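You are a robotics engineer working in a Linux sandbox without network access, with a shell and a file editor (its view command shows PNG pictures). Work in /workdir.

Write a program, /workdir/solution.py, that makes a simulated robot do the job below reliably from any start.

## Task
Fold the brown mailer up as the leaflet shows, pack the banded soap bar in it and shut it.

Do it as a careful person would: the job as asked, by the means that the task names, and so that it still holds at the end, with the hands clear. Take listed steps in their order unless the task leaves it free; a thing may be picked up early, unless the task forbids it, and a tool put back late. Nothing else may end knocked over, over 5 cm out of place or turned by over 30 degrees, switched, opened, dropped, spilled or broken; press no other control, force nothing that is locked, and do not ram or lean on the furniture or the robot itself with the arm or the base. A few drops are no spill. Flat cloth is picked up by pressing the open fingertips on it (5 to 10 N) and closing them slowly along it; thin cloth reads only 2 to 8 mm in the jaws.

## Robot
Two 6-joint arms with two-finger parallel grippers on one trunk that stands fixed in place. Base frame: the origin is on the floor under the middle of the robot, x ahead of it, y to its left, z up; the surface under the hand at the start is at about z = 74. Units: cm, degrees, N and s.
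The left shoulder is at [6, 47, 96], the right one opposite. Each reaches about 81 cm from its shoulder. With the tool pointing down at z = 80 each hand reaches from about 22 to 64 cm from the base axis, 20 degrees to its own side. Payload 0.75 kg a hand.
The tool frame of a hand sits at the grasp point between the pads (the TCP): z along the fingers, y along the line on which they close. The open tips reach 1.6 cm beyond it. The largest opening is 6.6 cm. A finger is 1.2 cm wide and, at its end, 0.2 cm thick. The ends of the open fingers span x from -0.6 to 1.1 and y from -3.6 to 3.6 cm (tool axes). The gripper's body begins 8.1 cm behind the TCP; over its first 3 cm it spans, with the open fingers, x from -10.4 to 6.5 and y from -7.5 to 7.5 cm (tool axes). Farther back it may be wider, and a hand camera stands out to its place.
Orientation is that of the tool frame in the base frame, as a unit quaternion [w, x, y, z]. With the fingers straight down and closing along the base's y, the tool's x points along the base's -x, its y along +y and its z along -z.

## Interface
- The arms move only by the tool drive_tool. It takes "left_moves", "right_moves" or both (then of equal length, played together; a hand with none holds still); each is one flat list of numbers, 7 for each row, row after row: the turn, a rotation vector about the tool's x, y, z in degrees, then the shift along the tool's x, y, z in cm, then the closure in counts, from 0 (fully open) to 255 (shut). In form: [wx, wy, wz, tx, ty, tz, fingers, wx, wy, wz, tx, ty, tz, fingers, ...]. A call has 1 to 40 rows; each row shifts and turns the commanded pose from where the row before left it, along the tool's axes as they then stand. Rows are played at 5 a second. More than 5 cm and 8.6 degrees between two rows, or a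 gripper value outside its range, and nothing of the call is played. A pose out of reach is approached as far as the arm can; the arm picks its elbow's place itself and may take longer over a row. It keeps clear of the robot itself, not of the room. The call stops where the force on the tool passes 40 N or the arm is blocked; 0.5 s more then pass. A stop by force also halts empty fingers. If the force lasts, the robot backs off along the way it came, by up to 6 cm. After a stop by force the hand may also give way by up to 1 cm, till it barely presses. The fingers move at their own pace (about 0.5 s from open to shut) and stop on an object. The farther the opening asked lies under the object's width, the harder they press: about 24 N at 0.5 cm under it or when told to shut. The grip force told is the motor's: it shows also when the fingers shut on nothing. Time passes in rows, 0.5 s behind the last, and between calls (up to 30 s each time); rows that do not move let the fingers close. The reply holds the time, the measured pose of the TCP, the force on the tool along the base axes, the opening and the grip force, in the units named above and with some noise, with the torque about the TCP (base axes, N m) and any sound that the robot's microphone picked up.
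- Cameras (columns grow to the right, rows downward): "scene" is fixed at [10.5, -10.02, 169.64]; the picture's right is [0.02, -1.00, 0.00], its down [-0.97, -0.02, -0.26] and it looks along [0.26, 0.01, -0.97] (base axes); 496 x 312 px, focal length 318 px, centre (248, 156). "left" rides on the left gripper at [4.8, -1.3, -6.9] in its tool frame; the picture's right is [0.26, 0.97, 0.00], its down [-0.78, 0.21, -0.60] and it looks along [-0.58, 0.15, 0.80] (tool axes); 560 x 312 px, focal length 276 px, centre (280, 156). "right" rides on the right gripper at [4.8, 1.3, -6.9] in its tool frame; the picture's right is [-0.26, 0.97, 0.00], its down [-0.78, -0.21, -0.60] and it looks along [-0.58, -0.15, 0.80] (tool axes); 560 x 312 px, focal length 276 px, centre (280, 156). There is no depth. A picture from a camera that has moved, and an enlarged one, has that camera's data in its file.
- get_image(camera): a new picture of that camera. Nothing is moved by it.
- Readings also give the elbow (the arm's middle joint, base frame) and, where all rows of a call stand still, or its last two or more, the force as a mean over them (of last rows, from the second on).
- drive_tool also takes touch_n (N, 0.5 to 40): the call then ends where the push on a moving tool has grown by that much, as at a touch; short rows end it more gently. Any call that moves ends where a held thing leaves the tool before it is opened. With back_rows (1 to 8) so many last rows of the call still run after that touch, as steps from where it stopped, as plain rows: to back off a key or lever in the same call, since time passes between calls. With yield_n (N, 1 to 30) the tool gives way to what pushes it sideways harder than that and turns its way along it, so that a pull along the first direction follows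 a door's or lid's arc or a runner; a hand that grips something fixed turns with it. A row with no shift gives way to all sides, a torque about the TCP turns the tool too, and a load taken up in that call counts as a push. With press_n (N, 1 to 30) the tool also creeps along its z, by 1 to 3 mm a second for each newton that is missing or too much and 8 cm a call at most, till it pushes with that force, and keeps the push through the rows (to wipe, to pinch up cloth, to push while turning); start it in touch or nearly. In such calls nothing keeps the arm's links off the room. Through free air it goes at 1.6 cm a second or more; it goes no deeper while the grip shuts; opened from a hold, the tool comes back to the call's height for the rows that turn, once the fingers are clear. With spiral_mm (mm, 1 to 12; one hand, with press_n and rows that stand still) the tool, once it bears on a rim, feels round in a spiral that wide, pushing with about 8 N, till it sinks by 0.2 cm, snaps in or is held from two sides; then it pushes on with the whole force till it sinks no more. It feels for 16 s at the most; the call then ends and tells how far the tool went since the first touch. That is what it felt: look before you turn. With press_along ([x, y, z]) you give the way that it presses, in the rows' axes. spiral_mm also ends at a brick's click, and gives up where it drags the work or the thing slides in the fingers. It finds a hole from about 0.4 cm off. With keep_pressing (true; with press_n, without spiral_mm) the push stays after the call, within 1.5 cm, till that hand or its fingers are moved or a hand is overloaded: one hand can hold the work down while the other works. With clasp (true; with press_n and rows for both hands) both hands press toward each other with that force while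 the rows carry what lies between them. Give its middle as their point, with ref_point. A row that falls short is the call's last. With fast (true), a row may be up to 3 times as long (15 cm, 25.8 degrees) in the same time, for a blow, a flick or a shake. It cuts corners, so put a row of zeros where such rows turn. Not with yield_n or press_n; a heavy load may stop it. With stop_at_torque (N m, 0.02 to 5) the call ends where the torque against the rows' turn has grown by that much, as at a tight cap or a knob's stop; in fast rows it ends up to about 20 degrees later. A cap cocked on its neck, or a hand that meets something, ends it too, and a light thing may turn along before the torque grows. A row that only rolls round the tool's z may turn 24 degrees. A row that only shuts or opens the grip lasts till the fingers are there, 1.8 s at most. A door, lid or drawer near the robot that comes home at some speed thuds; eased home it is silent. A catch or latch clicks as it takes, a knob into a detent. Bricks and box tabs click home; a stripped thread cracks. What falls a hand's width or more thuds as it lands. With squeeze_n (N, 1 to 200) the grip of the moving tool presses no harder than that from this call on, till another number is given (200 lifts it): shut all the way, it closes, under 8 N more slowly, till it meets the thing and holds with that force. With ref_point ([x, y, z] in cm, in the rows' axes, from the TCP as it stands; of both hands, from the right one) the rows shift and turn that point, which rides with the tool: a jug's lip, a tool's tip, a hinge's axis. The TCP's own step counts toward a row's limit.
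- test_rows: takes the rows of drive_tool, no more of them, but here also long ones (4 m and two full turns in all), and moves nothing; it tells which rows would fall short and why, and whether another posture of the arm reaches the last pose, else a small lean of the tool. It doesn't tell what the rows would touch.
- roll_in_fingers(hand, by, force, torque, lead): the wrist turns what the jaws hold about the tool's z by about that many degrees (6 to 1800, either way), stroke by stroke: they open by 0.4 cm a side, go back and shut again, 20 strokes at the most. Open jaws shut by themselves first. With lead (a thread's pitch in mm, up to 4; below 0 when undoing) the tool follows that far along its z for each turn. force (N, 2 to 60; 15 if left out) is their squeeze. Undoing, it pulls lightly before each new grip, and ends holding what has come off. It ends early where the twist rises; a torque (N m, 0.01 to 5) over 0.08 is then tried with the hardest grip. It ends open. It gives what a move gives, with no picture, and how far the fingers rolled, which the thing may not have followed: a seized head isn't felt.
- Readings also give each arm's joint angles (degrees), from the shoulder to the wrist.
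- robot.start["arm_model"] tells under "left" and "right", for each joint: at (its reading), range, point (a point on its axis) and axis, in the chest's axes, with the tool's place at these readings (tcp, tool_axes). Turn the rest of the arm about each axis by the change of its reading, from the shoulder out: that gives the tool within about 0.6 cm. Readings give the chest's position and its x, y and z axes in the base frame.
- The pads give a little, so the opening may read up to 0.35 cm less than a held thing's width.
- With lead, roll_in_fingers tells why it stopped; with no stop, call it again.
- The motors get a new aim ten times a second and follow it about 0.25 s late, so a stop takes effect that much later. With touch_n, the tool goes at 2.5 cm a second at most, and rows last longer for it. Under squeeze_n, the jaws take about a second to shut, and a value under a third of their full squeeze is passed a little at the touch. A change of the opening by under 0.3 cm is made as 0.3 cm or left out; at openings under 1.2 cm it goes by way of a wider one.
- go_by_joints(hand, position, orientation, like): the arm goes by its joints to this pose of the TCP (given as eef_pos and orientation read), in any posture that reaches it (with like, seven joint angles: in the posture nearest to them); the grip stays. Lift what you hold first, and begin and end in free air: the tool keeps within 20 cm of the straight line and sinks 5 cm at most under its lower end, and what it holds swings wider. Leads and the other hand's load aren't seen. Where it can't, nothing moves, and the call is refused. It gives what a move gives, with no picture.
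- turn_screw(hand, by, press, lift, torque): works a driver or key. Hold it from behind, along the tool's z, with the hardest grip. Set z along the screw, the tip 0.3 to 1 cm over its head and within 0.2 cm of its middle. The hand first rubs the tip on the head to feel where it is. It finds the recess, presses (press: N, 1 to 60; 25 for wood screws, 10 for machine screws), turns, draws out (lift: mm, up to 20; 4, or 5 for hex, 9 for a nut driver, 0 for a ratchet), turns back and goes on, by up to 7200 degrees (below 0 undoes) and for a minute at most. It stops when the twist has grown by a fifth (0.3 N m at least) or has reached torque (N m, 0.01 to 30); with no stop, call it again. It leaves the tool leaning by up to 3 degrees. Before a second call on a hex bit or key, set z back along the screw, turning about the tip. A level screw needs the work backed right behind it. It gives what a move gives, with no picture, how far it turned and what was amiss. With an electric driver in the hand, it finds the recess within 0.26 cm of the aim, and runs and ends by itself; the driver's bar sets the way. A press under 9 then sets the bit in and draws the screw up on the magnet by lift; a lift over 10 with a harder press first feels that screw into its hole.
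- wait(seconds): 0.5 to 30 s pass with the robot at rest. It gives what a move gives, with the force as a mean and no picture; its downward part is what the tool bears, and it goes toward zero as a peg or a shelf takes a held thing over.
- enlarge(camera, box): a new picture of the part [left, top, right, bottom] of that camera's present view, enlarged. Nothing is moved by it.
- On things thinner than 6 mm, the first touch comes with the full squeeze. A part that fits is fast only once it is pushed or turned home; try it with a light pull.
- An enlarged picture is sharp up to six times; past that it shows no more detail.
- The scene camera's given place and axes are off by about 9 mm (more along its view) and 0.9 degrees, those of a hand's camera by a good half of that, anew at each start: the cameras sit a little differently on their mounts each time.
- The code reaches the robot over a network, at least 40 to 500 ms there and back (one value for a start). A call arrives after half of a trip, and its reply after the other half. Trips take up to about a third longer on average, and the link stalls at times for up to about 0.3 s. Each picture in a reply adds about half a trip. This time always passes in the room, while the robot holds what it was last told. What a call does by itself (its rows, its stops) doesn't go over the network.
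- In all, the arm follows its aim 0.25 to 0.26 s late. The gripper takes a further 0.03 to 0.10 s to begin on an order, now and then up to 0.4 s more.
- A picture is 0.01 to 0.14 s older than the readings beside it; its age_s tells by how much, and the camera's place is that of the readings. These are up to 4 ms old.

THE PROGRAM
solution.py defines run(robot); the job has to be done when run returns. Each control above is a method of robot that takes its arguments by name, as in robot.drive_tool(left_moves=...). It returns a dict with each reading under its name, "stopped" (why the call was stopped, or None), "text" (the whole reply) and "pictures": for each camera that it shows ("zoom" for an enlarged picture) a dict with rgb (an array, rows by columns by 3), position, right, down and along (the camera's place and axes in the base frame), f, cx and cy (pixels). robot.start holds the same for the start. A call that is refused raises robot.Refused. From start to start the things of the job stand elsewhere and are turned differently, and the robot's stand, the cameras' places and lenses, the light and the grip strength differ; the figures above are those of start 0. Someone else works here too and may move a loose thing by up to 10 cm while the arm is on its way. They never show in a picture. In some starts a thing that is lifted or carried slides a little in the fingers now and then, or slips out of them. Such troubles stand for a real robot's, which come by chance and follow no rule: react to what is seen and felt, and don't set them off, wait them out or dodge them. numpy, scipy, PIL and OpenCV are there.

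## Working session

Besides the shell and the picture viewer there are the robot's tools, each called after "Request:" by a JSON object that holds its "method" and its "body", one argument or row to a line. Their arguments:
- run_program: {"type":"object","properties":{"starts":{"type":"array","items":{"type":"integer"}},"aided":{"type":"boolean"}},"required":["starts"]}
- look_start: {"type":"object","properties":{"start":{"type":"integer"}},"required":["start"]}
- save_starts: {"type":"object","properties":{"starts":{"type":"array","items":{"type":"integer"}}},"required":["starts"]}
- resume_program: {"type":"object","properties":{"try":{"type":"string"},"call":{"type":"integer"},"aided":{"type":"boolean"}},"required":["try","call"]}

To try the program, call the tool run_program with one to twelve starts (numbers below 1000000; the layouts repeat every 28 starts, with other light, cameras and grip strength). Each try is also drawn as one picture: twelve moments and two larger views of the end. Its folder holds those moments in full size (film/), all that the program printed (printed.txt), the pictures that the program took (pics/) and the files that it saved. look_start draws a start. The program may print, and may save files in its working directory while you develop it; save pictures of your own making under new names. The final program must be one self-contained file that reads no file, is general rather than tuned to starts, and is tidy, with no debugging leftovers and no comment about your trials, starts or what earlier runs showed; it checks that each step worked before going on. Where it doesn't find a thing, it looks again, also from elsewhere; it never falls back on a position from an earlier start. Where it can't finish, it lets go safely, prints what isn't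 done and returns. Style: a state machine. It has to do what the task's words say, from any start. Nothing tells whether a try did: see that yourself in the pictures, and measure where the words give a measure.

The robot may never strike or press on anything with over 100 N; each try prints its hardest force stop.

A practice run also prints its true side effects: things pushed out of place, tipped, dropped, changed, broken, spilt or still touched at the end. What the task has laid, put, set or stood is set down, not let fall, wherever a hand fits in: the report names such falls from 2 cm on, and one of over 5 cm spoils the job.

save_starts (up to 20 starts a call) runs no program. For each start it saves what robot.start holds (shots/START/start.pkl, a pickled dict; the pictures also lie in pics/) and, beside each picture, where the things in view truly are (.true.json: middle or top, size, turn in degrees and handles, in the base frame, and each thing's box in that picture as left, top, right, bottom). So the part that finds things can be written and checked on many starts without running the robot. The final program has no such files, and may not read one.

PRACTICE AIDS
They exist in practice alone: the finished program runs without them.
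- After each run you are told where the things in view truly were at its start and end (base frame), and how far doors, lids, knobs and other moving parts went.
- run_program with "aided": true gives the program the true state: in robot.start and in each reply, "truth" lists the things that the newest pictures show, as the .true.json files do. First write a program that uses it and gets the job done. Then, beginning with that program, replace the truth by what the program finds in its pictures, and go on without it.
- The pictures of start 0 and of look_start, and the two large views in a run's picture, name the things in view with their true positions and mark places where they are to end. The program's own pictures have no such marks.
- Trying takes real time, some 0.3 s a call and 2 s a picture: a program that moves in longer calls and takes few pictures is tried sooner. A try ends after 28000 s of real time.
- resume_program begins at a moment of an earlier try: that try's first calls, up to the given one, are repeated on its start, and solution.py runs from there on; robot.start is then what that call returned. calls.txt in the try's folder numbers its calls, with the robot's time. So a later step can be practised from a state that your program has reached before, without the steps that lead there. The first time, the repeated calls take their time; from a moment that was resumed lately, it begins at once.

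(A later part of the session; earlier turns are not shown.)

Request:
{"method": "run_program", "body": {
  "starts": [7,11,12,18,19,20,21,22,23,24,25,26],
  "aided": true
}}

```text
start 7: the program ran to its end; ended at 1426 s after 623 calls; force stops 1, the hardest at 40 N; side effects: none; picture: runs/106_start7/film.png
truly, at the start (base frame, cm): brown mailer middle [26.8, -5.1, 74.1], turned -92.0 degrees; banded soap bar middle [35.8, -32.7, 75.5], turned 170.0 degrees; brown mailer inside top [27.2, -5.1, 74.3], turned -92.0 degrees; brown mailer left outer wall middle [27.1, 6.5, 74.1], turned to -0.0 degrees (shut 90.0, open 0.0); brown mailer back wall middle [34.7, -5.3, 74.1], turned to -0.0 degrees (shut 90.0, open 0.0); brown mailer left back ear middle [34.9, 5.4, 74.1], turned to 0.0 degrees (shut 90.0, open 0.0); brown mailer left wall top middle [27.2, 9.6, 74.1], turned to -0.0 degrees (shut 90.0, open 0.0); brown mailer front wall middle [19.0, -4.9, 74.1], turned to -0.0 degrees (shut 90.0, open 0.0); brown mailer left front ear middle [19.4, 5.9, 74.1], turned to -0.0 degrees (shut 90.0, open 0.0); brown mailer left inner wall middle [27.3, 12.6, 74.1], turned to -0.0 degrees (shut 90.0, open 0.0); brown mailer lid middle [42.5, -5.5, 74.1], turned to -0.0 degrees (shut 90.0, open 0.0); brown mailer left lid wing middle [42.8, 4.2, 74.1], turned to 0.0 degrees (shut 90.0, open 0.0); brown mailer right outer wall middle [26.5, -16.7, 74.1], turned to -0.0 degrees (shut 90.0, open 0.0); brown mailer right back ear middle [34.3, -16.0, 74.1], turned to 0.0 degrees (shut 90.0, open 0.0); guest soap middle [44.8, -42.0, 76.7], turned -93.0 degrees; guest soap middle [38.8, -42.0, 76.7], turned -88.0 degrees
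truly, at the end (base frame, cm): brown mailer middle [32.6, -5.3, 74.1], turned -90.0 degrees; banded soap bar middle [32.1, -5.6, 75.8], turned -89.0 degrees; brown mailer right wall top middle [32.6, -13.9, 79.7], turned to 80.0 degrees (shut 90.0, open 0.0); brown mailer right lid wing middle [32.3, -12.9, 79.5], turned to 93.1 degrees (shut 90.0, open 0.0); brown mailer right outer wall middle [32.6, -14.2, 76.9], turned to 89.6 degrees (shut 90.0, open 0.0); brown mailer right inner wall middle [32.6, -13.5, 77.1], turned to 99.1 degrees (shut 90.0, open 0.0); brown mailer tuck flap middle [28.0, -5.3, 80.7], turned to 101.5 degrees (shut 90.0, open 0.0); brown mailer lid middle [33.1, -5.3, 81.4], turned to 70.2 degrees (shut 90.0, open 0.0); brown mailer left wall top middle [32.5, 3.2, 79.6], turned to 94.9 degrees (shut 90.0, open 0.0); brown mailer front wall middle [27.4, -5.3, 76.9], turned to 89.4 degrees (shut 90.0, open 0.0); brown mailer left lid wing middle [32.3, 2.2, 79.5], turned to 95.7 degrees (shut 90.0, open 0.0); brown mailer left outer wall middle [32.5, 3.5, 76.9], turned to 89.5 degrees (shut 90.0, open 0.0); brown mailer back wall middle [37.7, -5.3, 76.9], turned to 89.6 degrees (shut 90.0, open 0.0); brown mailer left inner wall middle [32.5, 2.8, 76.9], turned to 84.4 degrees (shut 90.0, open 0.0); guest soap middle [26.8, -42.0, 76.7], turned -87.0 degrees; guest soap middle [32.8, -42.0, 76.7], turned -92.0 degrees
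truly, parts that move: brown mailer left outer wall turns from 90 (shut) to 0 (open) degrees: -0 at the start, -1.5 to 90.5 on the way, 89.5 at the end; brown mailer back wall turns from 90 (shut) to 0 (open) degrees: -0 at the start, -0 to 150.4 on the way, 89.6 at the end; brown mailer left back ear turns from 90 (shut) to 0 (open) degrees: 0 at the start, -36.6 to 141 on the way, 89.4 at the end; brown mailer left wall top turns from 90 (shut) to 0 (open) degrees: -0 at the start, -1.5 to 98.2 on the way, 94.9 at the end; brown mailer front wall turns from 90 (shut) to 0 (open) degrees: -0 at the start, -0 to 139.6 on the way, 89.4 at the end; brown mailer left front ear turns from 90 (shut) to 0 (open) degrees: -0 at the start, -10.1 to 153.8 on the way, 89.4 at the end; brown mailer left inner wall turns from 90 (shut) to 0 (open) degrees: -0 at the start, -1.1 to 110.6 on the way, 84.4 at the end; brown mailer lid turns from 90 (shut) to 0 (open) degrees: -0 at the start, -74 to 70.6 on the way, 70.2 at the end
   sizes [0.1  0.15 0.12 0.02 0.06 0.04 0.13 0.08 0.08 0.06 0.11 0.12 0.12 0.05 0.08 0.18 0.11 0.12 0.09]
shut the lid: stopped in row 7 (right hand): the force on the tool passed its limit at 40 N (the readings are from after the stop); the commanded pose is now the measured one

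start 11: the program ran to its end; ended at 1717 s after 806 calls; force stops 0; side effects: none; picture: runs/106_start11/film.png
truly, at the start (base frame, cm): brown mailer middle [35.5, -3.7, 74.1], turned -120.0 degrees; banded soap bar middle [39.2, -31.0, 75.5], turned 34.0 degrees; brown mailer inside top [35.8, -3.9, 74.3], turned -120.0 degrees; brown mailer left front ear middle [34.1, 9.4, 74.1], turned to -0.0 degrees (shut 90.0, open 0.0); brown mailer left outer wall middle [41.3, 6.3, 74.1], turned to -0.0 degrees (shut 90.0, open 0.0); brown mailer front wall middle [28.7, 0.2, 74.1], turned to 0.0 degrees (shut 90.0, open 0.0); brown mailer left wall top middle [42.8, 9.0, 74.1], turned to -0.0 degrees (shut 90.0, open 0.0); brown mailer left inner wall middle [44.3, 11.6, 74.1], turned to -0.0 degrees (shut 90.0, open 0.0); brown mailer left back ear middle [47.6, 1.7, 74.1], turned to 0.0 degrees (shut 90.0, open 0.0); brown mailer back wall middle [42.3, -7.7, 74.1], turned to -0.0 degrees (shut 90.0, open 0.0); brown mailer right front ear middle [23.4, -9.1, 74.1], turned to -0.0 degrees (shut 90.0, open 0.0); brown mailer right outer wall middle [29.7, -13.8, 74.1], turned to -0.0 degrees (shut 90.0, open 0.0); brown mailer right back ear middle [36.8, -16.9, 74.1], turned to 0.0 degrees (shut 90.0, open 0.0); brown mailer left lid wing middle [53.9, -3.2, 74.1], turned to 0.0 degrees (shut 90.0, open 0.0); brown mailer right inner wall middle [26.6, -19.0, 74.1], turned to -0.0 degrees (shut 90.0, open 0.0); brown mailer right wall top middle [28.1, -16.4, 74.1], turned to -0.0 degrees (shut 90.0, open 0.0)
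truly, at the end (base frame, cm): brown mailer right wall top middle [32.5, -14.7, 79.7], turned to 80.1 degrees (shut 90.0, open 0.0); guest soap middle [32.8, -42.0, 76.7], turned -92.0 degrees; guest soap middle [26.8, -42.0, 76.7], turned -87.0 degrees; brown mailer right outer wall middle [32.5, -15.0, 76.9], turned to 89.6 degrees (shut 90.0, open 0.0); guest soap middle [38.8, -42.0, 76.7], turned -88.0 degrees; brown mailer right inner wall middle [32.6, -14.3, 77.1], turned to 99.1 degrees (shut 90.0, open 0.0); guest soap middle [44.8, -42.0, 76.7], turned -93.0 degrees; brown mailer lid middle [33.0, -6.2, 79.4], turned to 91.5 degrees (shut 90.0, open 0.0); brown mailer back wall middle [38.0, -6.4, 76.9], turned to 91.2 degrees (shut 90.0, open 0.0); brown mailer front wall middle [27.8, -5.9, 76.9], turned to 89.3 degrees (shut 90.0, open 0.0); brown mailer left wall top middle [33.3, 2.4, 79.6], turned to 93.8 degrees (shut 90.0, open 0.0); brown mailer left outer wall middle [33.3, 2.7, 76.9], turned to 89.5 degrees (shut 90.0, open 0.0); brown mailer left inner wall middle [33.3, 2.0, 76.9], turned to 85.4 degrees (shut 90.0, open 0.0); washcloth middle [34.1, -62.7, 76.0], its own corners [[35.4, -62.5, 74.5], [42.8, -70.9, 74.5], [22.0, -62.0, 74.5], [34.5, -48.8, 74.6]], 40% lying open
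truly, parts that move: brown mailer left front ear turns from 90 (shut) to 0 (open) degrees: -0 at the start, -5.1 to 149.8 on the way, 89.4 at the end; brown mailer left outer wall turns from 90 (shut) to 0 (open) degrees: -0 at the start, -0 to 90.5 on the way, 89.5 at the end; brown mailer front wall turns from 90 (shut) to 0 (open) degrees: 0 at the start, 0 to 137.2 on the way, 89.3 at the end; brown mailer left wall top turns from 90 (shut) to 0 (open) degrees: -0 at the start, -1.3 to 148.3 on the way, 93.8 at the end; brown mailer left inner wall turns from 90 (shut) to 0 (open) degrees: -0 at the start, -31.1 to 126.7 on the way, 85.4 at the end; brown mailer left back ear turns from 90 (shut) to 0 (open) degrees: 0 at the start, -33.8 to 132.9 on the way, 89.4 at the end; brown mailer back wall turns from 90 (shut) to 0 (open) degrees: -0 at the start, -0 to 149.7 on the way, 91.2 at the end; brown mailer right front ear turns from 90 (shut) to 0 (open) degrees: -0 at the start, -5.1 to 145.2 on the way, 89.4 at the end
   sizes [0.04 0.08 0.04 0.04 0.04 0.03 0.15 0.19 0.03 0.09 0.07 0.07 0.06 0.13 0.1  0.06 0.02 0.04 0.06 0.09 0.06 0.12]
roll the left wall in: the left wall is not between the fingers
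roll the left wall in: the left wall is not between the fingers
roll the left wall in: the left tab did not click
roll the left wall in: the left tab did not click

start 12: the program ran to its end; ended at 1449 s after 738 calls; force stops 0; side effects: none; picture: runs/106_start12/film.png
truly, at the start (base frame, cm): brown mailer middle [32.5, 1.7, 74.1], turned -110.0 degrees; banded soap bar middle [37.0, -28.6, 75.5], turned 2.0 degrees; brown mailer inside top [32.8, 1.5, 74.3], turned -110.0 degrees; guest soap middle [44.8, -37.0, 76.7], turned -93.0 degrees; guest soap middle [38.8, -37.0, 76.7], turned -88.0 degrees; guest soap middle [32.8, -37.0, 76.7], turned -92.0 degrees; guest soap middle [26.8, -37.0, 76.7], turned -87.0 degrees; brown mailer right lid wing middle [43.9, -12.8, 74.1], turned to 0.0 degrees (shut 90.0, open 0.0); brown mailer left outer wall middle [36.4, 12.6, 74.1], turned to -0.0 degrees (shut 90.0, open 0.0); brown mailer back wall middle [39.9, -1.0, 74.1], turned to -0.0 degrees (shut 90.0, open 0.0); brown mailer left back ear middle [43.4, 9.1, 74.1], turned to 0.0 degrees (shut 90.0, open 0.0); brown mailer front wall middle [25.1, 4.4, 74.1], turned to 0.0 degrees (shut 90.0, open 0.0); brown mailer left wall top middle [37.5, 15.5, 74.1], turned to -0.0 degrees (shut 90.0, open 0.0); brown mailer left front ear middle [28.8, 14.4, 74.1], turned to -0.0 degrees (shut 90.0, open 0.0); brown mailer right back ear middle [36.1, -11.1, 74.1], turned to 0.0 degrees (shut 90.0, open 0.0); brown mailer left inner wall middle [38.5, 18.3, 74.1], turned to -0.0 degrees (shut 90.0, open 0.0)
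truly, at the end (base frame, cm): guest soap middle [32.8, -37.0, 76.7], turned -92.0 degrees; guest soap middle [26.8, -37.0, 76.7], turned -87.0 degrees; guest soap middle [38.8, -37.0, 76.7], turned -88.0 degrees; guest soap middle [44.8, -37.0, 76.7], turned -93.0 degrees; brown mailer right wall top middle [32.7, -10.2, 79.7], turned to 81.2 degrees (shut 90.0, open 0.0); brown mailer right outer wall middle [32.8, -10.5, 76.9], turned to 89.6 degrees (shut 90.0, open 0.0); brown mailer right inner wall middle [32.7, -9.8, 77.1], turned to 98.0 degrees (shut 90.0, open 0.0); brown mailer left wall top middle [32.6, 6.8, 79.6], turned to 94.9 degrees (shut 90.0, open 0.0); brown mailer left outer wall middle [32.6, 7.2, 76.9], turned to 89.5 degrees (shut 90.0, open 0.0); brown mailer left inner wall middle [32.6, 6.5, 76.9], turned to 84.3 degrees (shut 90.0, open 0.0); brown mailer lid middle [32.7, -1.7, 79.4], turned to 91.3 degrees (shut 90.0, open 0.0); brown mailer tuck flap middle [27.8, -1.7, 76.8], turned to 88.3 degrees (shut 90.0, open 0.0); brown mailer front wall middle [27.5, -1.7, 76.9], turned to 89.1 degrees (shut 90.0, open 0.0); brown mailer back wall middle [37.8, -1.6, 76.9], turned to 91.4 degrees (shut 90.0, open 0.0); washcloth middle [34.1, -57.7, 76.0], its own corners [[35.4, -57.5, 74.5], [42.8, -65.9, 74.5], [22.0, -57.0, 74.5], [34.5, -43.8, 74.6]], 40% lying open
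truly, parts that move: brown mailer right lid wing turns from 90 (shut) to 0 (open) degrees: 0 at the start, -0.2 to 163.9 on the way, 93.7 at the end; brown mailer left outer wall turns from 90 (shut) to 0 (open) degrees: -0 at the start, -0 to 90.5 on the way, 89.5 at the end; brown mailer back wall turns from 90 (shut) to 0 (open) degrees: -0 at the start, -0 to 149.4 on the way, 91.4 at the end; brown mailer left back ear turns from 90 (shut) to 0 (open) degrees: 0 at the start, -32.8 to 139.6 on the way, 89.5 at the end; brown mailer front wall turns from 90 (shut) to 0 (open) degrees: 0 at the start, 0 to 140.1 on the way, 89.1 at the end; brown mailer left wall top turns from 90 (shut) to 0 (open) degrees: -0 at the start, -0 to 96.8 on the way, 94.9 at the end; brown mailer left front ear turns from 90 (shut) to 0 (open) degrees: -0 at the start, -11.2 to 149.8 on the way, 89.4 at the end; brown mailer right back ear turns from 90 (shut) to 0 (open) degrees: 0 at the start, -32.8 to 143.8 on the way, 89.5 at the end
   sizes [1.26 0.21 0.19 0.15 0.27 0.4  0.95 0.16 0.07 0.09 0.06 0.09 0.32 0.03 0.08 0.1  0.06 0.07 0.07 0.13]
   sizes [0.25 0.16 0.17 0.23 0.34 0.96 0.13 0.06 0.13 0.06 0.09 0.32 0.03 0.08 0.1  0.06 0.07 0.07 0.13]
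   sizes [0.29 0.1  0.18 0.24 0.36 0.09 0.03 0.06 0.06 0.09 0.32 0.03 0.08 0.1  0.06 0.07 0.07 0.13]
lift the front wall: it found no way there; nothing moved

start 18: the program ran to its end; ended at 1366 s after 707 calls; force stops 0; side effects: none; picture: runs/106_start18/film.png
truly, at the start (base frame, cm): brown mailer middle [33.6, -6.5, 74.1], turned -97.0 degrees; banded soap bar middle [28.1, -30.0, 75.5], turned -179.0 degrees; brown mailer inside top [34.0, -6.5, 74.3], turned -97.0 degrees; brown mailer front wall middle [25.8, -5.6, 74.1], turned to 0.0 degrees (shut 90.0, open 0.0); brown mailer left front ear middle [27.1, 5.1, 74.1], turned to -0.0 degrees (shut 90.0, open 0.0); brown mailer left outer wall middle [35.0, 5.0, 74.1], turned to -0.0 degrees (shut 90.0, open 0.0); brown mailer left wall top middle [35.3, 8.1, 74.1], turned to -0.0 degrees (shut 90.0, open 0.0); guest soap middle [38.8, -42.0, 76.7], turned -88.0 degrees; guest soap middle [44.8, -42.0, 76.7], turned -93.0 degrees; guest soap middle [32.8, -42.0, 76.7], turned -92.0 degrees; brown mailer left inner wall middle [35.7, 11.1, 74.1], turned to -0.0 degrees (shut 90.0, open 0.0); brown mailer back wall middle [41.5, -7.4, 74.1], turned to -0.0 degrees (shut 90.0, open 0.0); brown mailer left back ear middle [42.6, 3.3, 74.1], turned to 0.0 degrees (shut 90.0, open 0.0); brown mailer right front ear middle [24.6, -16.2, 74.1], turned to -0.0 degrees (shut 90.0, open 0.0); guest soap middle [26.8, -42.0, 76.7], turned -87.0 degrees; brown mailer right outer wall middle [32.2, -18.0, 74.1], turned to -0.0 degrees (shut 90.0, open 0.0)
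truly, at the end (base frame, cm): guest soap middle [32.8, -42.0, 76.7], turned -92.0 degrees; guest soap middle [26.8, -42.0, 76.7], turned -87.0 degrees; brown mailer right wall top middle [31.0, -13.8, 79.7], turned to 80.6 degrees (shut 90.0, open 0.0); guest soap middle [38.8, -42.0, 76.7], turned -88.0 degrees; brown mailer right outer wall middle [31.0, -14.1, 76.9], turned to 89.6 degrees (shut 90.0, open 0.0); brown mailer right inner wall middle [31.0, -13.4, 77.1], turned to 98.6 degrees (shut 90.0, open 0.0); brown mailer right lid wing middle [31.1, -12.9, 77.4], turned to 94.0 degrees (shut 90.0, open 0.0); guest soap middle [44.8, -42.0, 76.7], turned -93.0 degrees; brown mailer lid middle [31.5, -5.3, 79.4], turned to 91.4 degrees (shut 90.0, open 0.0); brown mailer back wall middle [36.6, -5.6, 76.9], turned to 91.3 degrees (shut 90.0, open 0.0); brown mailer tuck flap middle [26.6, -5.0, 76.8], turned to 88.2 degrees (shut 90.0, open 0.0); brown mailer front wall middle [26.3, -5.0, 76.9], turned to 89.2 degrees (shut 90.0, open 0.0); brown mailer left wall top middle [32.0, 3.2, 79.6], turned to 94.9 degrees (shut 90.0, open 0.0); brown mailer left outer wall middle [32.0, 3.5, 76.9], turned to 89.5 degrees (shut 90.0, open 0.0); brown mailer left inner wall middle [32.0, 2.8, 76.9], turned to 84.3 degrees (shut 90.0, open 0.0); washcloth middle [34.1, -62.7, 76.0], its own corners [[35.4, -62.5, 74.5], [42.9, -70.9, 74.5], [22.1, -62.0, 74.5], [34.6, -48.8, 74.6]], 40% lying open
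truly, parts that move: brown mailer front wall turns from 90 (shut) to 0 (open) degrees: 0 at the start, 0 to 139.1 on the way, 89.2 at the end; brown mailer left front ear turns from 90 (shut) to 0 (open) degrees: -0 at the start, -9 to 150.6 on the way, 89.4 at the end; brown mailer left outer wall turns from 90 (shut) to 0 (open) degrees: -0 at the start, -0 to 90.5 on the way, 89.5 at the end; brown mailer left wall top turns from 90 (shut) to 0 (open) degrees: -0 at the start, -0 to 98 on the way, 94.9 at the end; brown mailer left inner wall turns from 90 (shut) to 0 (open) degrees: -0 at the start, -0 to 110.8 on the way, 84.3 at the end; brown mailer back wall turns from 90 (shut) to 0 (open) degrees: -0 at the start, -0 to 149.3 on the way, 91.3 at the end; brown mailer left back ear turns from 90 (shut) to 0 (open) degrees: 0 at the start, -32 to 141.8 on the way, 89.4 at the end; brown mailer right front ear turns from 90 (shut) to 0 (open) degrees: -0 at the start, -9 to 150.9 on the way, 89.4 at the end
   sizes [0.09 0.12 0.09 0.02 0.04 0.09 0.08 0.1  0.08 0.12 0.13 0.13 0.07 0.12 0.08 0.04 0.16 0.06 0.1  0.11]

start 19: the program ran to its end; ended at 1368 s after 574 calls; force stops 0; side effects: none; picture: runs/106_start19/film.png
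truly, at the start (base frame, cm): brown mailer middle [31.2, -3.2, 74.1], turned -108.0 degrees; banded soap bar middle [28.1, -33.4, 75.5], turned -4.0 degrees; brown mailer inside top [31.6, -3.3, 74.3], turned -108.0 degrees; guest soap middle [44.8, -42.0, 76.7], turned -93.0 degrees; guest soap middle [38.8, -42.0, 76.7], turned -88.0 degrees; guest soap middle [32.8, -42.0, 76.7], turned -92.0 degrees; brown mailer left outer wall middle [34.7, 7.8, 74.1], turned to -0.0 degrees (shut 90.0, open 0.0); brown mailer back wall middle [38.7, -5.7, 74.1], turned to -0.0 degrees (shut 90.0, open 0.0); brown mailer left back ear middle [41.9, 4.6, 74.1], turned to 0.0 degrees (shut 90.0, open 0.0); brown mailer left wall top middle [35.7, 10.8, 74.1], turned to -0.0 degrees (shut 90.0, open 0.0); brown mailer front wall middle [23.7, -0.8, 74.1], turned to 0.0 degrees (shut 90.0, open 0.0); brown mailer left front ear middle [27.1, 9.4, 74.1], turned to -0.0 degrees (shut 90.0, open 0.0); guest soap middle [26.8, -42.0, 76.7], turned -87.0 degrees; brown mailer left inner wall middle [36.6, 13.6, 74.1], turned to -0.0 degrees (shut 90.0, open 0.0); brown mailer lid middle [46.1, -8.0, 74.1], turned to -0.0 degrees (shut 90.0, open 0.0); brown mailer left lid wing middle [49.1, 1.2, 74.1], turned to 0.0 degrees (shut 90.0, open 0.0)
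truly, at the end (base frame, cm): brown mailer right wall top middle [31.9, -14.4, 79.7], turned to 81.0 degrees (shut 90.0, open 0.0); guest soap middle [32.8, -42.0, 76.7], turned -92.0 degrees; guest soap middle [26.8, -42.0, 76.7], turned -87.0 degrees; brown mailer right outer wall middle [31.9, -14.8, 76.9], turned to 89.6 degrees (shut 90.0, open 0.0); guest soap middle [38.8, -42.0, 76.7], turned -88.0 degrees; brown mailer right inner wall middle [31.9, -14.1, 77.1], turned to 98.1 degrees (shut 90.0, open 0.0); brown mailer right lid wing middle [31.9, -13.4, 77.4], turned to 94.9 degrees (shut 90.0, open 0.0); guest soap middle [44.8, -42.0, 76.7], turned -93.0 degrees; brown mailer lid middle [31.8, -5.9, 79.4], turned to 91.4 degrees (shut 90.0, open 0.0); brown mailer tuck flap middle [26.9, -6.0, 76.8], turned to 88.2 degrees (shut 90.0, open 0.0); brown mailer front wall middle [26.6, -6.0, 76.9], turned to 89.2 degrees (shut 90.0, open 0.0); brown mailer back wall middle [36.9, -5.9, 76.9], turned to 91.3 degrees (shut 90.0, open 0.0); brown mailer left wall top middle [31.7, 2.6, 79.7], turned to 81.3 degrees (shut 90.0, open 0.0); brown mailer left outer wall middle [31.7, 2.9, 76.9], turned to 89.6 degrees (shut 90.0, open 0.0); brown mailer left inner wall middle [31.7, 2.2, 77.1], turned to 97.9 degrees (shut 90.0, open 0.0); washcloth middle [34.1, -62.7, 76.0], its own corners [[35.4, -62.5, 74.5], [42.9, -70.9, 74.5], [22.1, -62.0, 74.5], [34.6, -48.8, 74.6]], 40% lying open
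truly, parts that move: brown mailer left outer wall turns from 90 (shut) to 0 (open) degrees: -0 at the start, -0 to 90.5 on the way, 89.6 at the end; brown mailer back wall turns from 90 (shut) to 0 (open) degrees: -0 at the start, -0 to 148.4 on the way, 91.3 at the end; brown mailer left back ear turns from 90 (shut) to 0 (open) degrees: 0 at the start, -28.2 to 138.8 on the way, 89.5 at the end; brown mailer left wall top turns from 90 (shut) to 0 (open) degrees: -0 at the start, -0 to 97.9 on the way, 81.3 at the end; brown mailer front wall turns from 90 (shut) to 0 (open) degrees: 0 at the start, 0 to 140 on the way, 89.2 at the end; brown mailer left front ear turns from 90 (shut) to 0 (open) degrees: -0 at the start, -10.9 to 151.2 on the way, 89.4 at the end; brown mailer left inner wall turns from 90 (shut) to 0 (open) degrees: -0 at the start, -0 to 111.3 on the way, 97.9 at the end; brown mailer lid turns from 90 (shut) to 0 (open) degrees: -0 at the start, -78.6 to 91.4 on the way, 91.4 at the end
   sizes [0.07 0.07 0.15 0.07 0.05 0.05 0.12 0.35 0.11 0.04 0.03 0.24 0.09 0.08 0.07 0.09 0.09 0.1  0.17 0.07]

start 20: the program ran to its end; ended at 1270 s after 580 calls; force stops 0; side effects: none; picture: runs/106_start20/film.png
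truly, at the start (base frame, cm): brown mailer middle [34.3, 3.7, 74.1], turned -61.0 degrees; banded soap bar middle [31.9, -23.7, 75.5], turned -13.0 degrees; brown mailer inside top [34.7, 3.9, 74.3], turned -61.0 degrees; guest soap middle [38.8, -32.0, 76.7], turned -88.0 degrees; guest soap middle [44.8, -32.0, 76.7], turned -93.0 degrees; guest soap middle [32.8, -32.0, 76.7], turned -92.0 degrees; guest soap middle [26.8, -32.0, 76.7], turned -87.0 degrees; brown mailer right inner wall middle [43.0, -11.7, 74.1], turned to -0.0 degrees (shut 90.0, open 0.0); brown mailer right wall top middle [41.5, -9.1, 74.1], turned to -0.0 degrees (shut 90.0, open 0.0); brown mailer right front ear middle [32.8, -9.4, 74.1], turned to -0.0 degrees (shut 90.0, open 0.0); brown mailer right outer wall middle [40.0, -6.4, 74.1], turned to -0.0 degrees (shut 90.0, open 0.0); brown mailer left outer wall middle [28.7, 13.8, 74.1], turned to -0.0 degrees (shut 90.0, open 0.0); brown mailer left back ear middle [35.9, 16.9, 74.1], turned to 0.0 degrees (shut 90.0, open 0.0); brown mailer left wall top middle [27.2, 16.5, 74.1], turned to -0.0 degrees (shut 90.0, open 0.0); brown mailer back wall middle [41.3, 7.6, 74.1], turned to -0.0 degrees (shut 90.0, open 0.0); brown mailer left inner wall middle [25.7, 19.1, 74.1], turned to -0.0 degrees (shut 90.0, open 0.0)
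truly, at the end (base frame, cm): brown mailer middle [31.7, 0.1, 74.1], turned -93.0 degrees; guest soap middle [32.8, -32.0, 76.7], turned -92.0 degrees; guest soap middle [26.8, -32.0, 76.7], turned -87.0 degrees; guest soap middle [38.8, -32.0, 76.7], turned -88.0 degrees; guest soap middle [44.8, -32.0, 76.7], turned -93.0 degrees; brown mailer left wall top middle [32.1, 8.6, 79.6], turned to 94.8 degrees (shut 90.0, open 0.0); brown mailer right wall top middle [31.3, -8.4, 79.7], turned to 80.5 degrees (shut 90.0, open 0.0); brown mailer left outer wall middle [32.2, 8.9, 76.9], turned to 89.5 degrees (shut 90.0, open 0.0); brown mailer right outer wall middle [31.2, -8.7, 76.9], turned to 89.6 degrees (shut 90.0, open 0.0); brown mailer left inner wall middle [32.1, 8.2, 76.9], turned to 84.4 degrees (shut 90.0, open 0.0); brown mailer right inner wall middle [31.3, -8.0, 77.1], turned to 98.7 degrees (shut 90.0, open 0.0); brown mailer right lid wing middle [31.4, -7.5, 77.4], turned to 93.5 degrees (shut 90.0, open 0.0); washcloth middle [34.1, -52.7, 76.0], its own corners [[35.4, -52.5, 74.5], [42.9, -60.9, 74.5], [22.1, -52.0, 74.5], [34.6, -38.8, 74.6]], 40% lying open; brown mailer lid middle [31.7, 0.1, 79.4], turned to 91.4 degrees (shut 90.0, open 0.0); brown mailer tuck flap middle [26.8, 0.4, 76.8], turned to 88.2 degrees (shut 90.0, open 0.0); brown mailer front wall middle [26.5, 0.4, 76.9], turned to 89.2 degrees (shut 90.0, open 0.0)
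truly, parts that move: brown mailer right inner wall turns from 90 (shut) to 0 (open) degrees: -0 at the start, -0 to 111.5 on the way, 98.7 at the end; brown mailer right wall top turns from 90 (shut) to 0 (open) degrees: -0 at the start, -0 to 98.5 on the way, 80.5 at the end; brown mailer right front ear turns from 90 (shut) to 0 (open) degrees: -0 at the start, -8.9 to 147.2 on the way, 89.4 at the end; brown mailer right outer wall turns from 90 (shut) to 0 (open) degrees: -0 at the start, -0.1 to 90.5 on the way, 89.6 at the end; brown mailer left outer wall turns from 90 (shut) to 0 (open) degrees: -0 at the start, -0 to 90.5 on the way, 89.5 at the end; brown mailer left back ear turns from 90 (shut) to 0 (open) degrees: 0 at the start, -29.7 to 139.1 on the way, 89.4 at the end; brown mailer left wall top turns from 90 (shut) to 0 (open) degrees: -0 at the start, -0 to 98 on the way, 94.8 at the end; brown mailer back wall turns from 90 (shut) to 0 (open) degrees: -0 at the start, -0 to 148.7 on the way, 91.3 at the end
   sizes [0.1  0.07 0.22 0.05 0.12 0.06 0.1  0.07 0.09 0.23 0.17 0.1  0.05 0.07 0.11 0.08 0.02 0.04 0.18 0.12 0.08 0.12]

start 21: the program ran to its end; ended at 1663 s after 885 calls; force stops 0; side effects: none; picture: runs/106_start21/film.png
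truly, at the start (base frame, cm): brown mailer middle [37.4, -2.8, 74.1], turned -92.0 degrees; banded soap bar middle [49.6, -25.0, 75.5], turned 17.0 degrees; brown mailer inside top [37.8, -2.8, 74.3], turned -92.0 degrees; guest soap middle [44.8, -37.0, 76.7], turned -93.0 degrees; guest soap middle [38.8, -37.0, 76.7], turned -88.0 degrees; guest soap middle [32.8, -37.0, 76.7], turned -92.0 degrees; brown mailer right inner wall middle [36.6, -20.5, 74.1], turned to -0.0 degrees (shut 90.0, open 0.0); guest soap middle [26.8, -37.0, 76.7], turned -87.0 degrees; brown mailer right wall top middle [36.7, -17.5, 74.1], turned to -0.0 degrees (shut 90.0, open 0.0); brown mailer right back ear middle [44.6, -13.8, 74.1], turned to 0.0 degrees (shut 90.0, open 0.0); brown mailer right outer wall middle [36.9, -14.4, 74.1], turned to -0.0 degrees (shut 90.0, open 0.0); brown mailer right lid wing middle [52.6, -13.1, 74.1], turned to 0.0 degrees (shut 90.0, open 0.0); brown mailer front wall middle [29.5, -2.4, 74.1], turned to 0.0 degrees (shut 90.0, open 0.0); brown mailer left front ear middle [30.1, 8.3, 74.1], turned to -0.0 degrees (shut 90.0, open 0.0); brown mailer right front ear middle [29.1, -13.2, 74.1], turned to -0.0 degrees (shut 90.0, open 0.0); brown mailer left outer wall middle [37.8, 8.8, 74.1], turned to -0.0 degrees (shut 90.0, open 0.0)
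truly, at the end (base frame, cm): brown mailer middle [25.6, -2.1, 74.1], turned -88.0 degrees; banded soap bar middle [25.7, -2.1, 75.8], turned 94.0 degrees; brown mailer inside top [26.0, -2.1, 74.3], turned -88.0 degrees; brown mailer right lid wing middle [29.1, -10.2, 84.7], turned to 74.2 degrees (shut 90.0, open 0.0); brown mailer tuck flap middle [28.2, -2.0, 89.9], turned to 82.5 degrees (shut 90.0, open 0.0); brown mailer left lid wing middle [28.4, 5.7, 84.7], turned to 91.0 degrees (shut 90.0, open 0.0); brown mailer right wall top middle [25.9, -10.6, 79.6], turned to 94.7 degrees (shut 90.0, open 0.0); brown mailer left wall top middle [25.2, 6.4, 79.6], turned to 94.7 degrees (shut 90.0, open 0.0); brown mailer lid middle [30.7, -1.9, 84.6], turned to 1.3 degrees (shut 90.0, open 0.0); brown mailer right outer wall middle [25.9, -11.0, 76.9], turned to 89.5 degrees (shut 90.0, open 0.0); brown mailer right inner wall middle [25.9, -10.3, 76.9], turned to 84.6 degrees (shut 90.0, open 0.0); brown mailer left outer wall middle [25.2, 6.7, 76.9], turned to 89.5 degrees (shut 90.0, open 0.0); brown mailer left inner wall middle [25.2, 6.0, 76.9], turned to 84.5 degrees (shut 90.0, open 0.0); brown mailer front wall middle [20.4, -2.3, 76.9], turned to 89.6 degrees (shut 90.0, open 0.0); brown mailer back wall middle [30.7, -1.9, 76.9], turned to 89.6 degrees (shut 90.0, open 0.0); guest soap middle [26.8, -37.0, 76.7], turned -87.0 degrees
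truly, parts that move: brown mailer right inner wall turns from 90 (shut) to 0 (open) degrees: -0 at the start, -0 to 110.3 on the way, 84.6 at the end; brown mailer right wall top turns from 90 (shut) to 0 (open) degrees: -0 at the start, -0 to 98.2 on the way, 94.7 at the end; brown mailer right back ear turns from 90 (shut) to 0 (open) degrees: 0 at the start, -27.8 to 140.6 on the way, 89.4 at the end; brown mailer right outer wall turns from 90 (shut) to 0 (open) degrees: -0 at the start, -0.1 to 90.5 on the way, 89.5 at the end; brown mailer right lid wing turns from 90 (shut) to 0 (open) degrees: 0 at the start, -0.9 to 163.6 on the way, 74.2 at the end; brown mailer front wall turns from 90 (shut) to 0 (open) degrees: 0 at the start, 0 to 137.6 on the way, 89.6 at the end; brown mailer left front ear turns from 90 (shut) to 0 (open) degrees: -0 at the start, -6.3 to 146.8 on the way, 89.4 at the end; brown mailer right front ear turns from 90 (shut) to 0 (open) degrees: -0 at the start, -6.3 to 146.8 on the way, 89.4 at the end
   sizes [0.1  0.15 0.08 0.05 0.07 0.07 0.07 0.16 0.08 0.06 0.1  0.7  0.14 0.12 0.18 0.32 0.63 0.12 0.11 0.13 0.07]
   sizes [0.1  0.15 0.08 0.06 0.07 0.07 0.07 0.16 0.08 0.06 0.1  0.14 0.13 0.16 0.35 0.54 0.13 0.09 0.11 0.08]
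   sizes [0.1  0.15 0.08 0.05 0.07 0.06 0.07 0.16 0.08 0.06 0.1  0.14 0.14 0.16 0.3  0.11 0.1  0.12 0.07]
shut the lid: the mailer does not stay where it is put
bring the lid forward: the left hand does not reach [24.1  9.5 82.6]
bring the lid forward: the left hand does not reach [23.9  9.5 82.6]
bring the lid forward: the left hand does not reach [23.8 10.6 83.5]
bring the lid forward: the left hand does not reach [23.8  9.5 82.6]
bring the lid forward: the left hand does not reach [23.9  9.5 82.6]

start 22: the program ran to its end; ended at 1150 s after 575 calls; force stops 0; side effects: none; picture: runs/106_start22/film.png
truly, at the start (base frame, cm): brown mailer middle [31.2, -4.3, 74.1], turned -91.0 degrees; banded soap bar middle [44.9, -25.4, 75.5], turned 36.0 degrees; brown mailer inside top [31.6, -4.3, 74.3], turned -91.0 degrees; guest soap middle [38.8, -37.0, 76.7], turned -88.0 degrees; brown mailer right inner wall middle [30.9, -22.0, 74.1], turned to -0.0 degrees (shut 90.0, open 0.0); guest soap middle [32.8, -37.0, 76.7], turned -92.0 degrees; brown mailer right wall top middle [31.0, -19.0, 74.1], turned to -0.0 degrees (shut 90.0, open 0.0); brown mailer right back ear middle [38.8, -15.1, 74.1], turned to 0.0 degrees (shut 90.0, open 0.0); guest soap middle [44.8, -37.0, 76.7], turned -93.0 degrees; brown mailer right outer wall middle [31.0, -15.9, 74.1], turned to -0.0 degrees (shut 90.0, open 0.0); guest soap middle [26.8, -37.0, 76.7], turned -87.0 degrees; brown mailer right lid wing middle [46.7, -14.2, 74.1], turned to 0.0 degrees (shut 90.0, open 0.0); brown mailer right front ear middle [23.3, -14.9, 74.1], turned to -0.0 degrees (shut 90.0, open 0.0); brown mailer left outer wall middle [31.3, 7.3, 74.1], turned to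 -0.0 degrees (shut 90.0, open 0.0); brown mailer back wall middle [39.1, -4.4, 74.1], turned to -0.0 degrees (shut 90.0, open 0.0); brown mailer left front ear middle [23.5, 6.6, 74.1], turned to -0.0 degrees (shut 90.0, open 0.0)
truly, at the end (base frame, cm): guest soap middle [32.8, -37.0, 76.7], turned -92.0 degrees; guest soap middle [26.8, -37.0, 76.7], turned -87.0 degrees; guest soap middle [38.8, -37.0, 76.7], turned -88.0 degrees; guest soap middle [44.8, -37.0, 76.7], turned -93.0 degrees; brown mailer right wall top middle [32.5, -10.0, 79.7], turned to 80.2 degrees (shut 90.0, open 0.0); brown mailer right outer wall middle [32.5, -10.3, 76.9], turned to 89.6 degrees (shut 90.0, open 0.0); brown mailer right inner wall middle [32.5, -9.6, 77.1], turned to 98.9 degrees (shut 90.0, open 0.0); brown mailer left wall top middle [32.2, 7.0, 79.6], turned to 94.9 degrees (shut 90.0, open 0.0); brown mailer left outer wall middle [32.2, 7.4, 76.9], turned to 89.5 degrees (shut 90.0, open 0.0); brown mailer left inner wall middle [32.3, 6.7, 76.9], turned to 84.3 degrees (shut 90.0, open 0.0); brown mailer lid middle [32.4, -1.5, 79.4], turned to 91.3 degrees (shut 90.0, open 0.0); washcloth middle [34.1, -57.7, 76.0], its own corners [[35.4, -57.5, 74.5], [42.8, -65.9, 74.5], [22.0, -57.0, 74.5], [34.5, -43.8, 74.6]], 40% lying open; brown mailer front wall middle [27.2, -1.5, 76.9], turned to 89.1 degrees (shut 90.0, open 0.0)
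truly, parts that move: brown mailer right inner wall turns from 90 (shut) to 0 (open) degrees: -0 at the start, -0 to 111.1 on the way, 98.9 at the end; brown mailer right wall top turns from 90 (shut) to 0 (open) degrees: -0 at the start, -0 to 98.3 on the way, 80.2 at the end; brown mailer right back ear turns from 90 (shut) to 0 (open) degrees: 0 at the start, -27.3 to 142.9 on the way, 89.5 at the end; brown mailer right outer wall turns from 90 (shut) to 0 (open) degrees: -0 at the start, -0.1 to 90.5 on the way, 89.6 at the end; brown mailer right lid wing turns from 90 (shut) to 0 (open) degrees: 0 at the start, -0.9 to 166.8 on the way, 94 at the end; brown mailer right front ear turns from 90 (shut) to 0 (open) degrees: -0 at the start, -8.8 to 147.7 on the way, 89.4 at the end; brown mailer left outer wall turns from 90 (shut) to 0 (open) degrees: -0 at the start, -0 to 90.5 on the way, 89.5 at the end; brown mailer back wall turns from 90 (shut) to 0 (open) degrees: -0 at the start, -0 to 147.6 on the way, 90.4 at the end
   sizes [0.08 0.07 0.05 0.07 0.06 0.11 0.05 0.16 0.03 0.16 0.18 0.09 0.06 0.12 0.05 0.09 0.12 0.18 0.18 0.13 0.06 0.11]

start 23: the program ran to its end; ended at 1203 s after 571 calls; force stops 0; side effects: none; picture: runs/106_start23/film.png
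truly, at the start (base frame, cm): brown mailer middle [34.5, 1.4, 74.1], turned -100.0 degrees; banded soap bar middle [38.8, -28.0, 75.5], turned -21.0 degrees; brown mailer inside top [34.9, 1.3, 74.3], turned -100.0 degrees; brown mailer front wall middle [26.7, 2.8, 74.1], turned to 0.0 degrees (shut 90.0, open 0.0); brown mailer left front ear middle [28.7, 13.3, 74.1], turned to -0.0 degrees (shut 90.0, open 0.0); brown mailer left outer wall middle [36.5, 12.8, 74.1], turned to -0.0 degrees (shut 90.0, open 0.0); brown mailer right inner wall middle [31.4, -16.0, 74.1], turned to -0.0 degrees (shut 90.0, open 0.0); brown mailer right wall top middle [31.9, -13.0, 74.1], turned to -0.0 degrees (shut 90.0, open 0.0); brown mailer left wall top middle [37.1, 15.9, 74.1], turned to -0.0 degrees (shut 90.0, open 0.0); brown mailer right outer wall middle [32.4, -10.0, 74.1], turned to -0.0 degrees (shut 90.0, open 0.0); brown mailer right front ear middle [25.0, -7.8, 74.1], turned to -0.0 degrees (shut 90.0, open 0.0); brown mailer back wall middle [42.3, 0.0, 74.1], turned to -0.0 degrees (shut 90.0, open 0.0); brown mailer left inner wall middle [37.6, 18.8, 74.1], turned to -0.0 degrees (shut 90.0, open 0.0); brown mailer left back ear middle [44.0, 10.6, 74.1], turned to 0.0 degrees (shut 90.0, open 0.0); brown mailer right back ear middle [40.2, -10.5, 74.1], turned to 0.0 degrees (shut 90.0, open 0.0); guest soap middle [32.8, -37.0, 76.7], turned -92.0 degrees
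truly, at the end (base frame, cm): guest soap middle [32.8, -37.0, 76.7], turned -92.0 degrees; guest soap middle [26.8, -37.0, 76.7], turned -87.0 degrees; guest soap middle [38.8, -37.0, 76.7], turned -88.0 degrees; guest soap middle [44.8, -37.0, 76.7], turned -93.0 degrees; brown mailer right wall top middle [31.5, -10.1, 79.7], turned to 81.9 degrees (shut 90.0, open 0.0); brown mailer right outer wall middle [31.5, -10.5, 76.9], turned to 89.5 degrees (shut 90.0, open 0.0); brown mailer right inner wall middle [31.5, -9.8, 77.1], turned to 97.3 degrees (shut 90.0, open 0.0); brown mailer right lid wing middle [31.6, -9.1, 77.4], turned to 95.4 degrees (shut 90.0, open 0.0); brown mailer left wall top middle [32.7, 6.9, 79.6], turned to 94.9 degrees (shut 90.0, open 0.0); brown mailer left outer wall middle [32.7, 7.2, 76.9], turned to 89.5 degrees (shut 90.0, open 0.0); brown mailer left inner wall middle [32.6, 6.5, 76.9], turned to 84.3 degrees (shut 90.0, open 0.0); brown mailer lid middle [32.1, -1.6, 79.4], turned to 91.4 degrees (shut 90.0, open 0.0); brown mailer back wall middle [37.1, -2.0, 76.9], turned to 91.2 degrees (shut 90.0, open 0.0); washcloth middle [34.1, -57.7, 76.0], its own corners [[35.4, -57.5, 74.5], [42.8, -65.9, 74.5], [22.0, -57.0, 74.5], [34.5, -43.8, 74.6]], 40% lying open; brown mailer tuck flap middle [27.2, -1.3, 76.8], turned to 88.1 degrees (shut 90.0, open 0.0); brown mailer front wall middle [26.9, -1.3, 76.9], turned to 89.2 degrees (shut 90.0, open 0.0)
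truly, parts that move: brown mailer front wall turns from 90 (shut) to 0 (open) degrees: 0 at the start, 0 to 137.7 on the way, 89.2 at the end; brown mailer left front ear turns from 90 (shut) to 0 (open) degrees: -0 at the start, -6.1 to 149.7 on the way, 89.4 at the end; brown mailer left outer wall turns from 90 (shut) to 0 (open) degrees: -0 at the start, -0 to 90.5 on the way, 89.5 at the end; brown mailer right inner wall turns from 90 (shut) to 0 (open) degrees: -0 at the start, -0 to 110.1 on the way, 97.3 at the end; brown mailer right wall top turns from 90 (shut) to 0 (open) degrees: -0 at the start, -0 to 98.2 on the way, 81.9 at the end; brown mailer left wall top turns from 90 (shut) to 0 (open) degrees: -0 at the start, -0 to 98.1 on the way, 94.9 at the end; brown mailer right outer wall turns from 90 (shut) to 0 (open) degrees: -0 at the start, -0.1 to 90.5 on the way, 89.5 at the end; brown mailer right front ear turns from 90 (shut) to 0 (open) degrees: -0 at the start, -6.1 to 149.5 on the way, 89.4 at the end
   sizes [0.1  0.03 0.09 0.08 0.08 0.05 0.3  0.1  0.06 0.15 0.12 0.1  0.08 2.47 0.17 0.16 0.13 0.57 0.11 0.13 0.24 0.16]
   sizes [0.1  0.03 0.09 0.08 0.08 0.05 0.3  0.1  0.06 0.15 0.12 0.07 0.08 0.07 0.16 0.08 0.59 0.03 0.09 0.23 0.2 ]
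   sizes [0.1  0.03 0.09 0.08 0.08 0.05 0.3  0.1  0.06 0.15 0.12 0.09 0.07 0.06 0.11 0.06 0.07 0.1  0.22 0.21]

start 24: the program ran to its end; ended at 599 s after 343 calls; force stops 2, the hardest at 40 N; side effects: none; picture: runs/106_start24/film.png
truly, at the start (base frame, cm): brown mailer middle [36.9, -1.4, 74.1], turned -116.0 degrees; banded soap bar middle [33.0, -32.5, 75.5], turned 0.0 degrees; brown mailer inside top [37.3, -1.6, 74.3], turned -116.0 degrees; brown mailer front wall middle [29.8, 2.0, 74.1], turned to 0.0 degrees (shut 90.0, open 0.0); brown mailer left front ear middle [34.6, 11.6, 74.1], turned to -0.0 degrees (shut 90.0, open 0.0); brown mailer left outer wall middle [41.9, 9.0, 74.1], turned to -0.0 degrees (shut 90.0, open 0.0); brown mailer left wall top middle [43.3, 11.8, 74.1], turned to -0.0 degrees (shut 90.0, open 0.0); brown mailer back wall middle [44.0, -4.8, 74.1], turned to -0.0 degrees (shut 90.0, open 0.0); brown mailer left back ear middle [48.5, 4.9, 74.1], turned to 0.0 degrees (shut 90.0, open 0.0); brown mailer left inner wall middle [44.6, 14.5, 74.1], turned to -0.0 degrees (shut 90.0, open 0.0); guest soap middle [32.8, -42.0, 76.7], turned -92.0 degrees; guest soap middle [38.8, -42.0, 76.7], turned -88.0 degrees; brown mailer right front ear middle [25.2, -7.7, 74.1], turned to -0.0 degrees (shut 90.0, open 0.0); guest soap middle [26.8, -42.0, 76.7], turned -87.0 degrees; brown mailer right outer wall middle [31.8, -11.8, 74.1], turned to -0.0 degrees (shut 90.0, open 0.0); guest soap middle [44.8, -42.0, 76.7], turned -93.0 degrees
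truly, at the end (base frame, cm): brown mailer middle [37.5, -2.9, 74.2], turned -79.0 degrees; banded soap bar middle [33.0, -32.5, 75.5], turned 0.0 degrees; brown mailer inside top [37.9, -2.8, 74.3], turned -79.0 degrees; brown mailer right front ear middle [31.9, -14.9, 74.2], turned to 0.0 degrees (shut 90.0, open 0.0); brown mailer left inner wall middle [34.1, 14.5, 74.2], turned to -0.0 degrees (shut 90.0, open 0.0); brown mailer left wall top middle [34.6, 11.5, 74.2], turned to 0.1 degrees (shut 90.0, open 0.0); brown mailer right wall top middle [40.3, -17.3, 74.2], turned to 0.1 degrees (shut 90.0, open 0.0); brown mailer right outer wall middle [39.7, -14.3, 74.2], turned to 0.0 degrees (shut 90.0, open 0.0); brown mailer right inner wall middle [40.9, -20.3, 74.2], turned to -0.0 degrees (shut 90.0, open 0.0); brown mailer left outer wall middle [35.2, 8.5, 74.2], turned to 0.0 degrees (shut 90.0, open 0.0); brown mailer left front ear middle [27.8, 6.1, 74.2], turned to 0.0 degrees (shut 90.0, open 0.0); brown mailer front wall middle [29.8, -4.4, 74.2], turned to 0.6 degrees (shut 90.0, open 0.0); brown mailer left back ear middle [43.0, 9.1, 74.2], turned to 0.1 degrees (shut 90.0, open 0.0); brown mailer right back ear middle [47.2, -11.9, 74.2], turned to 0.1 degrees (shut 90.0, open 0.0); guest soap middle [26.8, -42.0, 76.7], turned -87.0 degrees; guest soap middle [32.8, -42.0, 76.7], turned -92.0 degrees
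truly, parts that move: brown mailer front wall turns from 90 (shut) to 0 (open) degrees: 0 at the start, 0 to 1 on the way, 0.6 at the end; brown mailer left front ear turns from 90 (shut) to 0 (open) degrees: -0 at the start, -0 to -0 on the way, 0 at the end; brown mailer left outer wall turns from 90 (shut) to 0 (open) degrees: -0 at the start, -0 to 0.1 on the way, 0 at the end; brown mailer left wall top turns from 90 (shut) to 0 (open) degrees: -0 at the start, -0 to 0.1 on the way, 0.1 at the end; brown mailer back wall turns from 90 (shut) to 0 (open) degrees: -0 at the start, -0 to -0 on the way, -0 at the end; brown mailer left back ear turns from 90 (shut) to 0 (open) degrees: 0 at the start, 0 to 0.1 on the way, 0.1 at the end; brown mailer left inner wall turns from 90 (shut) to 0 (open) degrees: -0 at the start, -0 to -0 on the way, -0 at the end; brown mailer right front ear turns from 90 (shut) to 0 (open) degrees: -0 at the start, -0 to -0 on the way, 0 at the end
   sizes [0.09 0.03 0.08 0.08 0.07 0.04 0.1  0.07 0.05 0.06 0.09 0.09 0.04 0.17 0.04 0.06 0.11 0.05 0.1  0.04 0.19]
lift the front wall: stopped in row 3 (left hand): the force on the tool passed its limit at 40 N (the readings are from after the stop); the commanded pose is now the measured one
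lift the front wall: stopped in row 13 (right hand): the force on the tool passed its limit at 40 N (the readings are from after the stop); the commanded pose is now the measured one

start 25: the program ran to its end; ended at 1421 s after 637 calls; force stops 0; side effects: none; picture: runs/106_start25/film.png
truly, at the start (base frame, cm): brown mailer middle [35.0, 3.0, 74.1], turned -79.0 degrees; banded soap bar middle [28.9, -26.1, 75.5], turned -29.0 degrees; brown mailer inside top [35.4, 3.0, 74.3], turned -79.0 degrees; brown mailer left outer wall middle [32.9, 14.4, 74.1], turned to -0.0 degrees (shut 90.0, open 0.0); brown mailer left wall top middle [32.3, 17.4, 74.1], turned to -0.0 degrees (shut 90.0, open 0.0); brown mailer left front ear middle [25.4, 12.0, 74.1], turned to -0.0 degrees (shut 90.0, open 0.0); brown mailer left back ear middle [40.6, 15.0, 74.1], turned to 0.0 degrees (shut 90.0, open 0.0); brown mailer left inner wall middle [31.7, 20.3, 74.1], turned to -0.0 degrees (shut 90.0, open 0.0); brown mailer front wall middle [27.3, 1.5, 74.1], turned to 0.0 degrees (shut 90.0, open 0.0); brown mailer back wall middle [42.8, 4.4, 74.1], turned to -0.0 degrees (shut 90.0, open 0.0); brown mailer left lid wing middle [48.6, 15.4, 74.1], turned to 0.0 degrees (shut 90.0, open 0.0); brown mailer lid middle [50.4, 5.9, 74.1], turned to -0.0 degrees (shut 90.0, open 0.0); brown mailer right outer wall middle [37.2, -8.4, 74.1], turned to -0.0 degrees (shut 90.0, open 0.0); brown mailer right front ear middle [29.4, -9.0, 74.1], turned to -0.0 degrees (shut 90.0, open 0.0); brown mailer right back ear middle [44.7, -6.1, 74.1], turned to 0.0 degrees (shut 90.0, open 0.0); brown mailer right wall top middle [37.8, -11.5, 74.1], turned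 to -0.0 degrees (shut 90.0, open 0.0)
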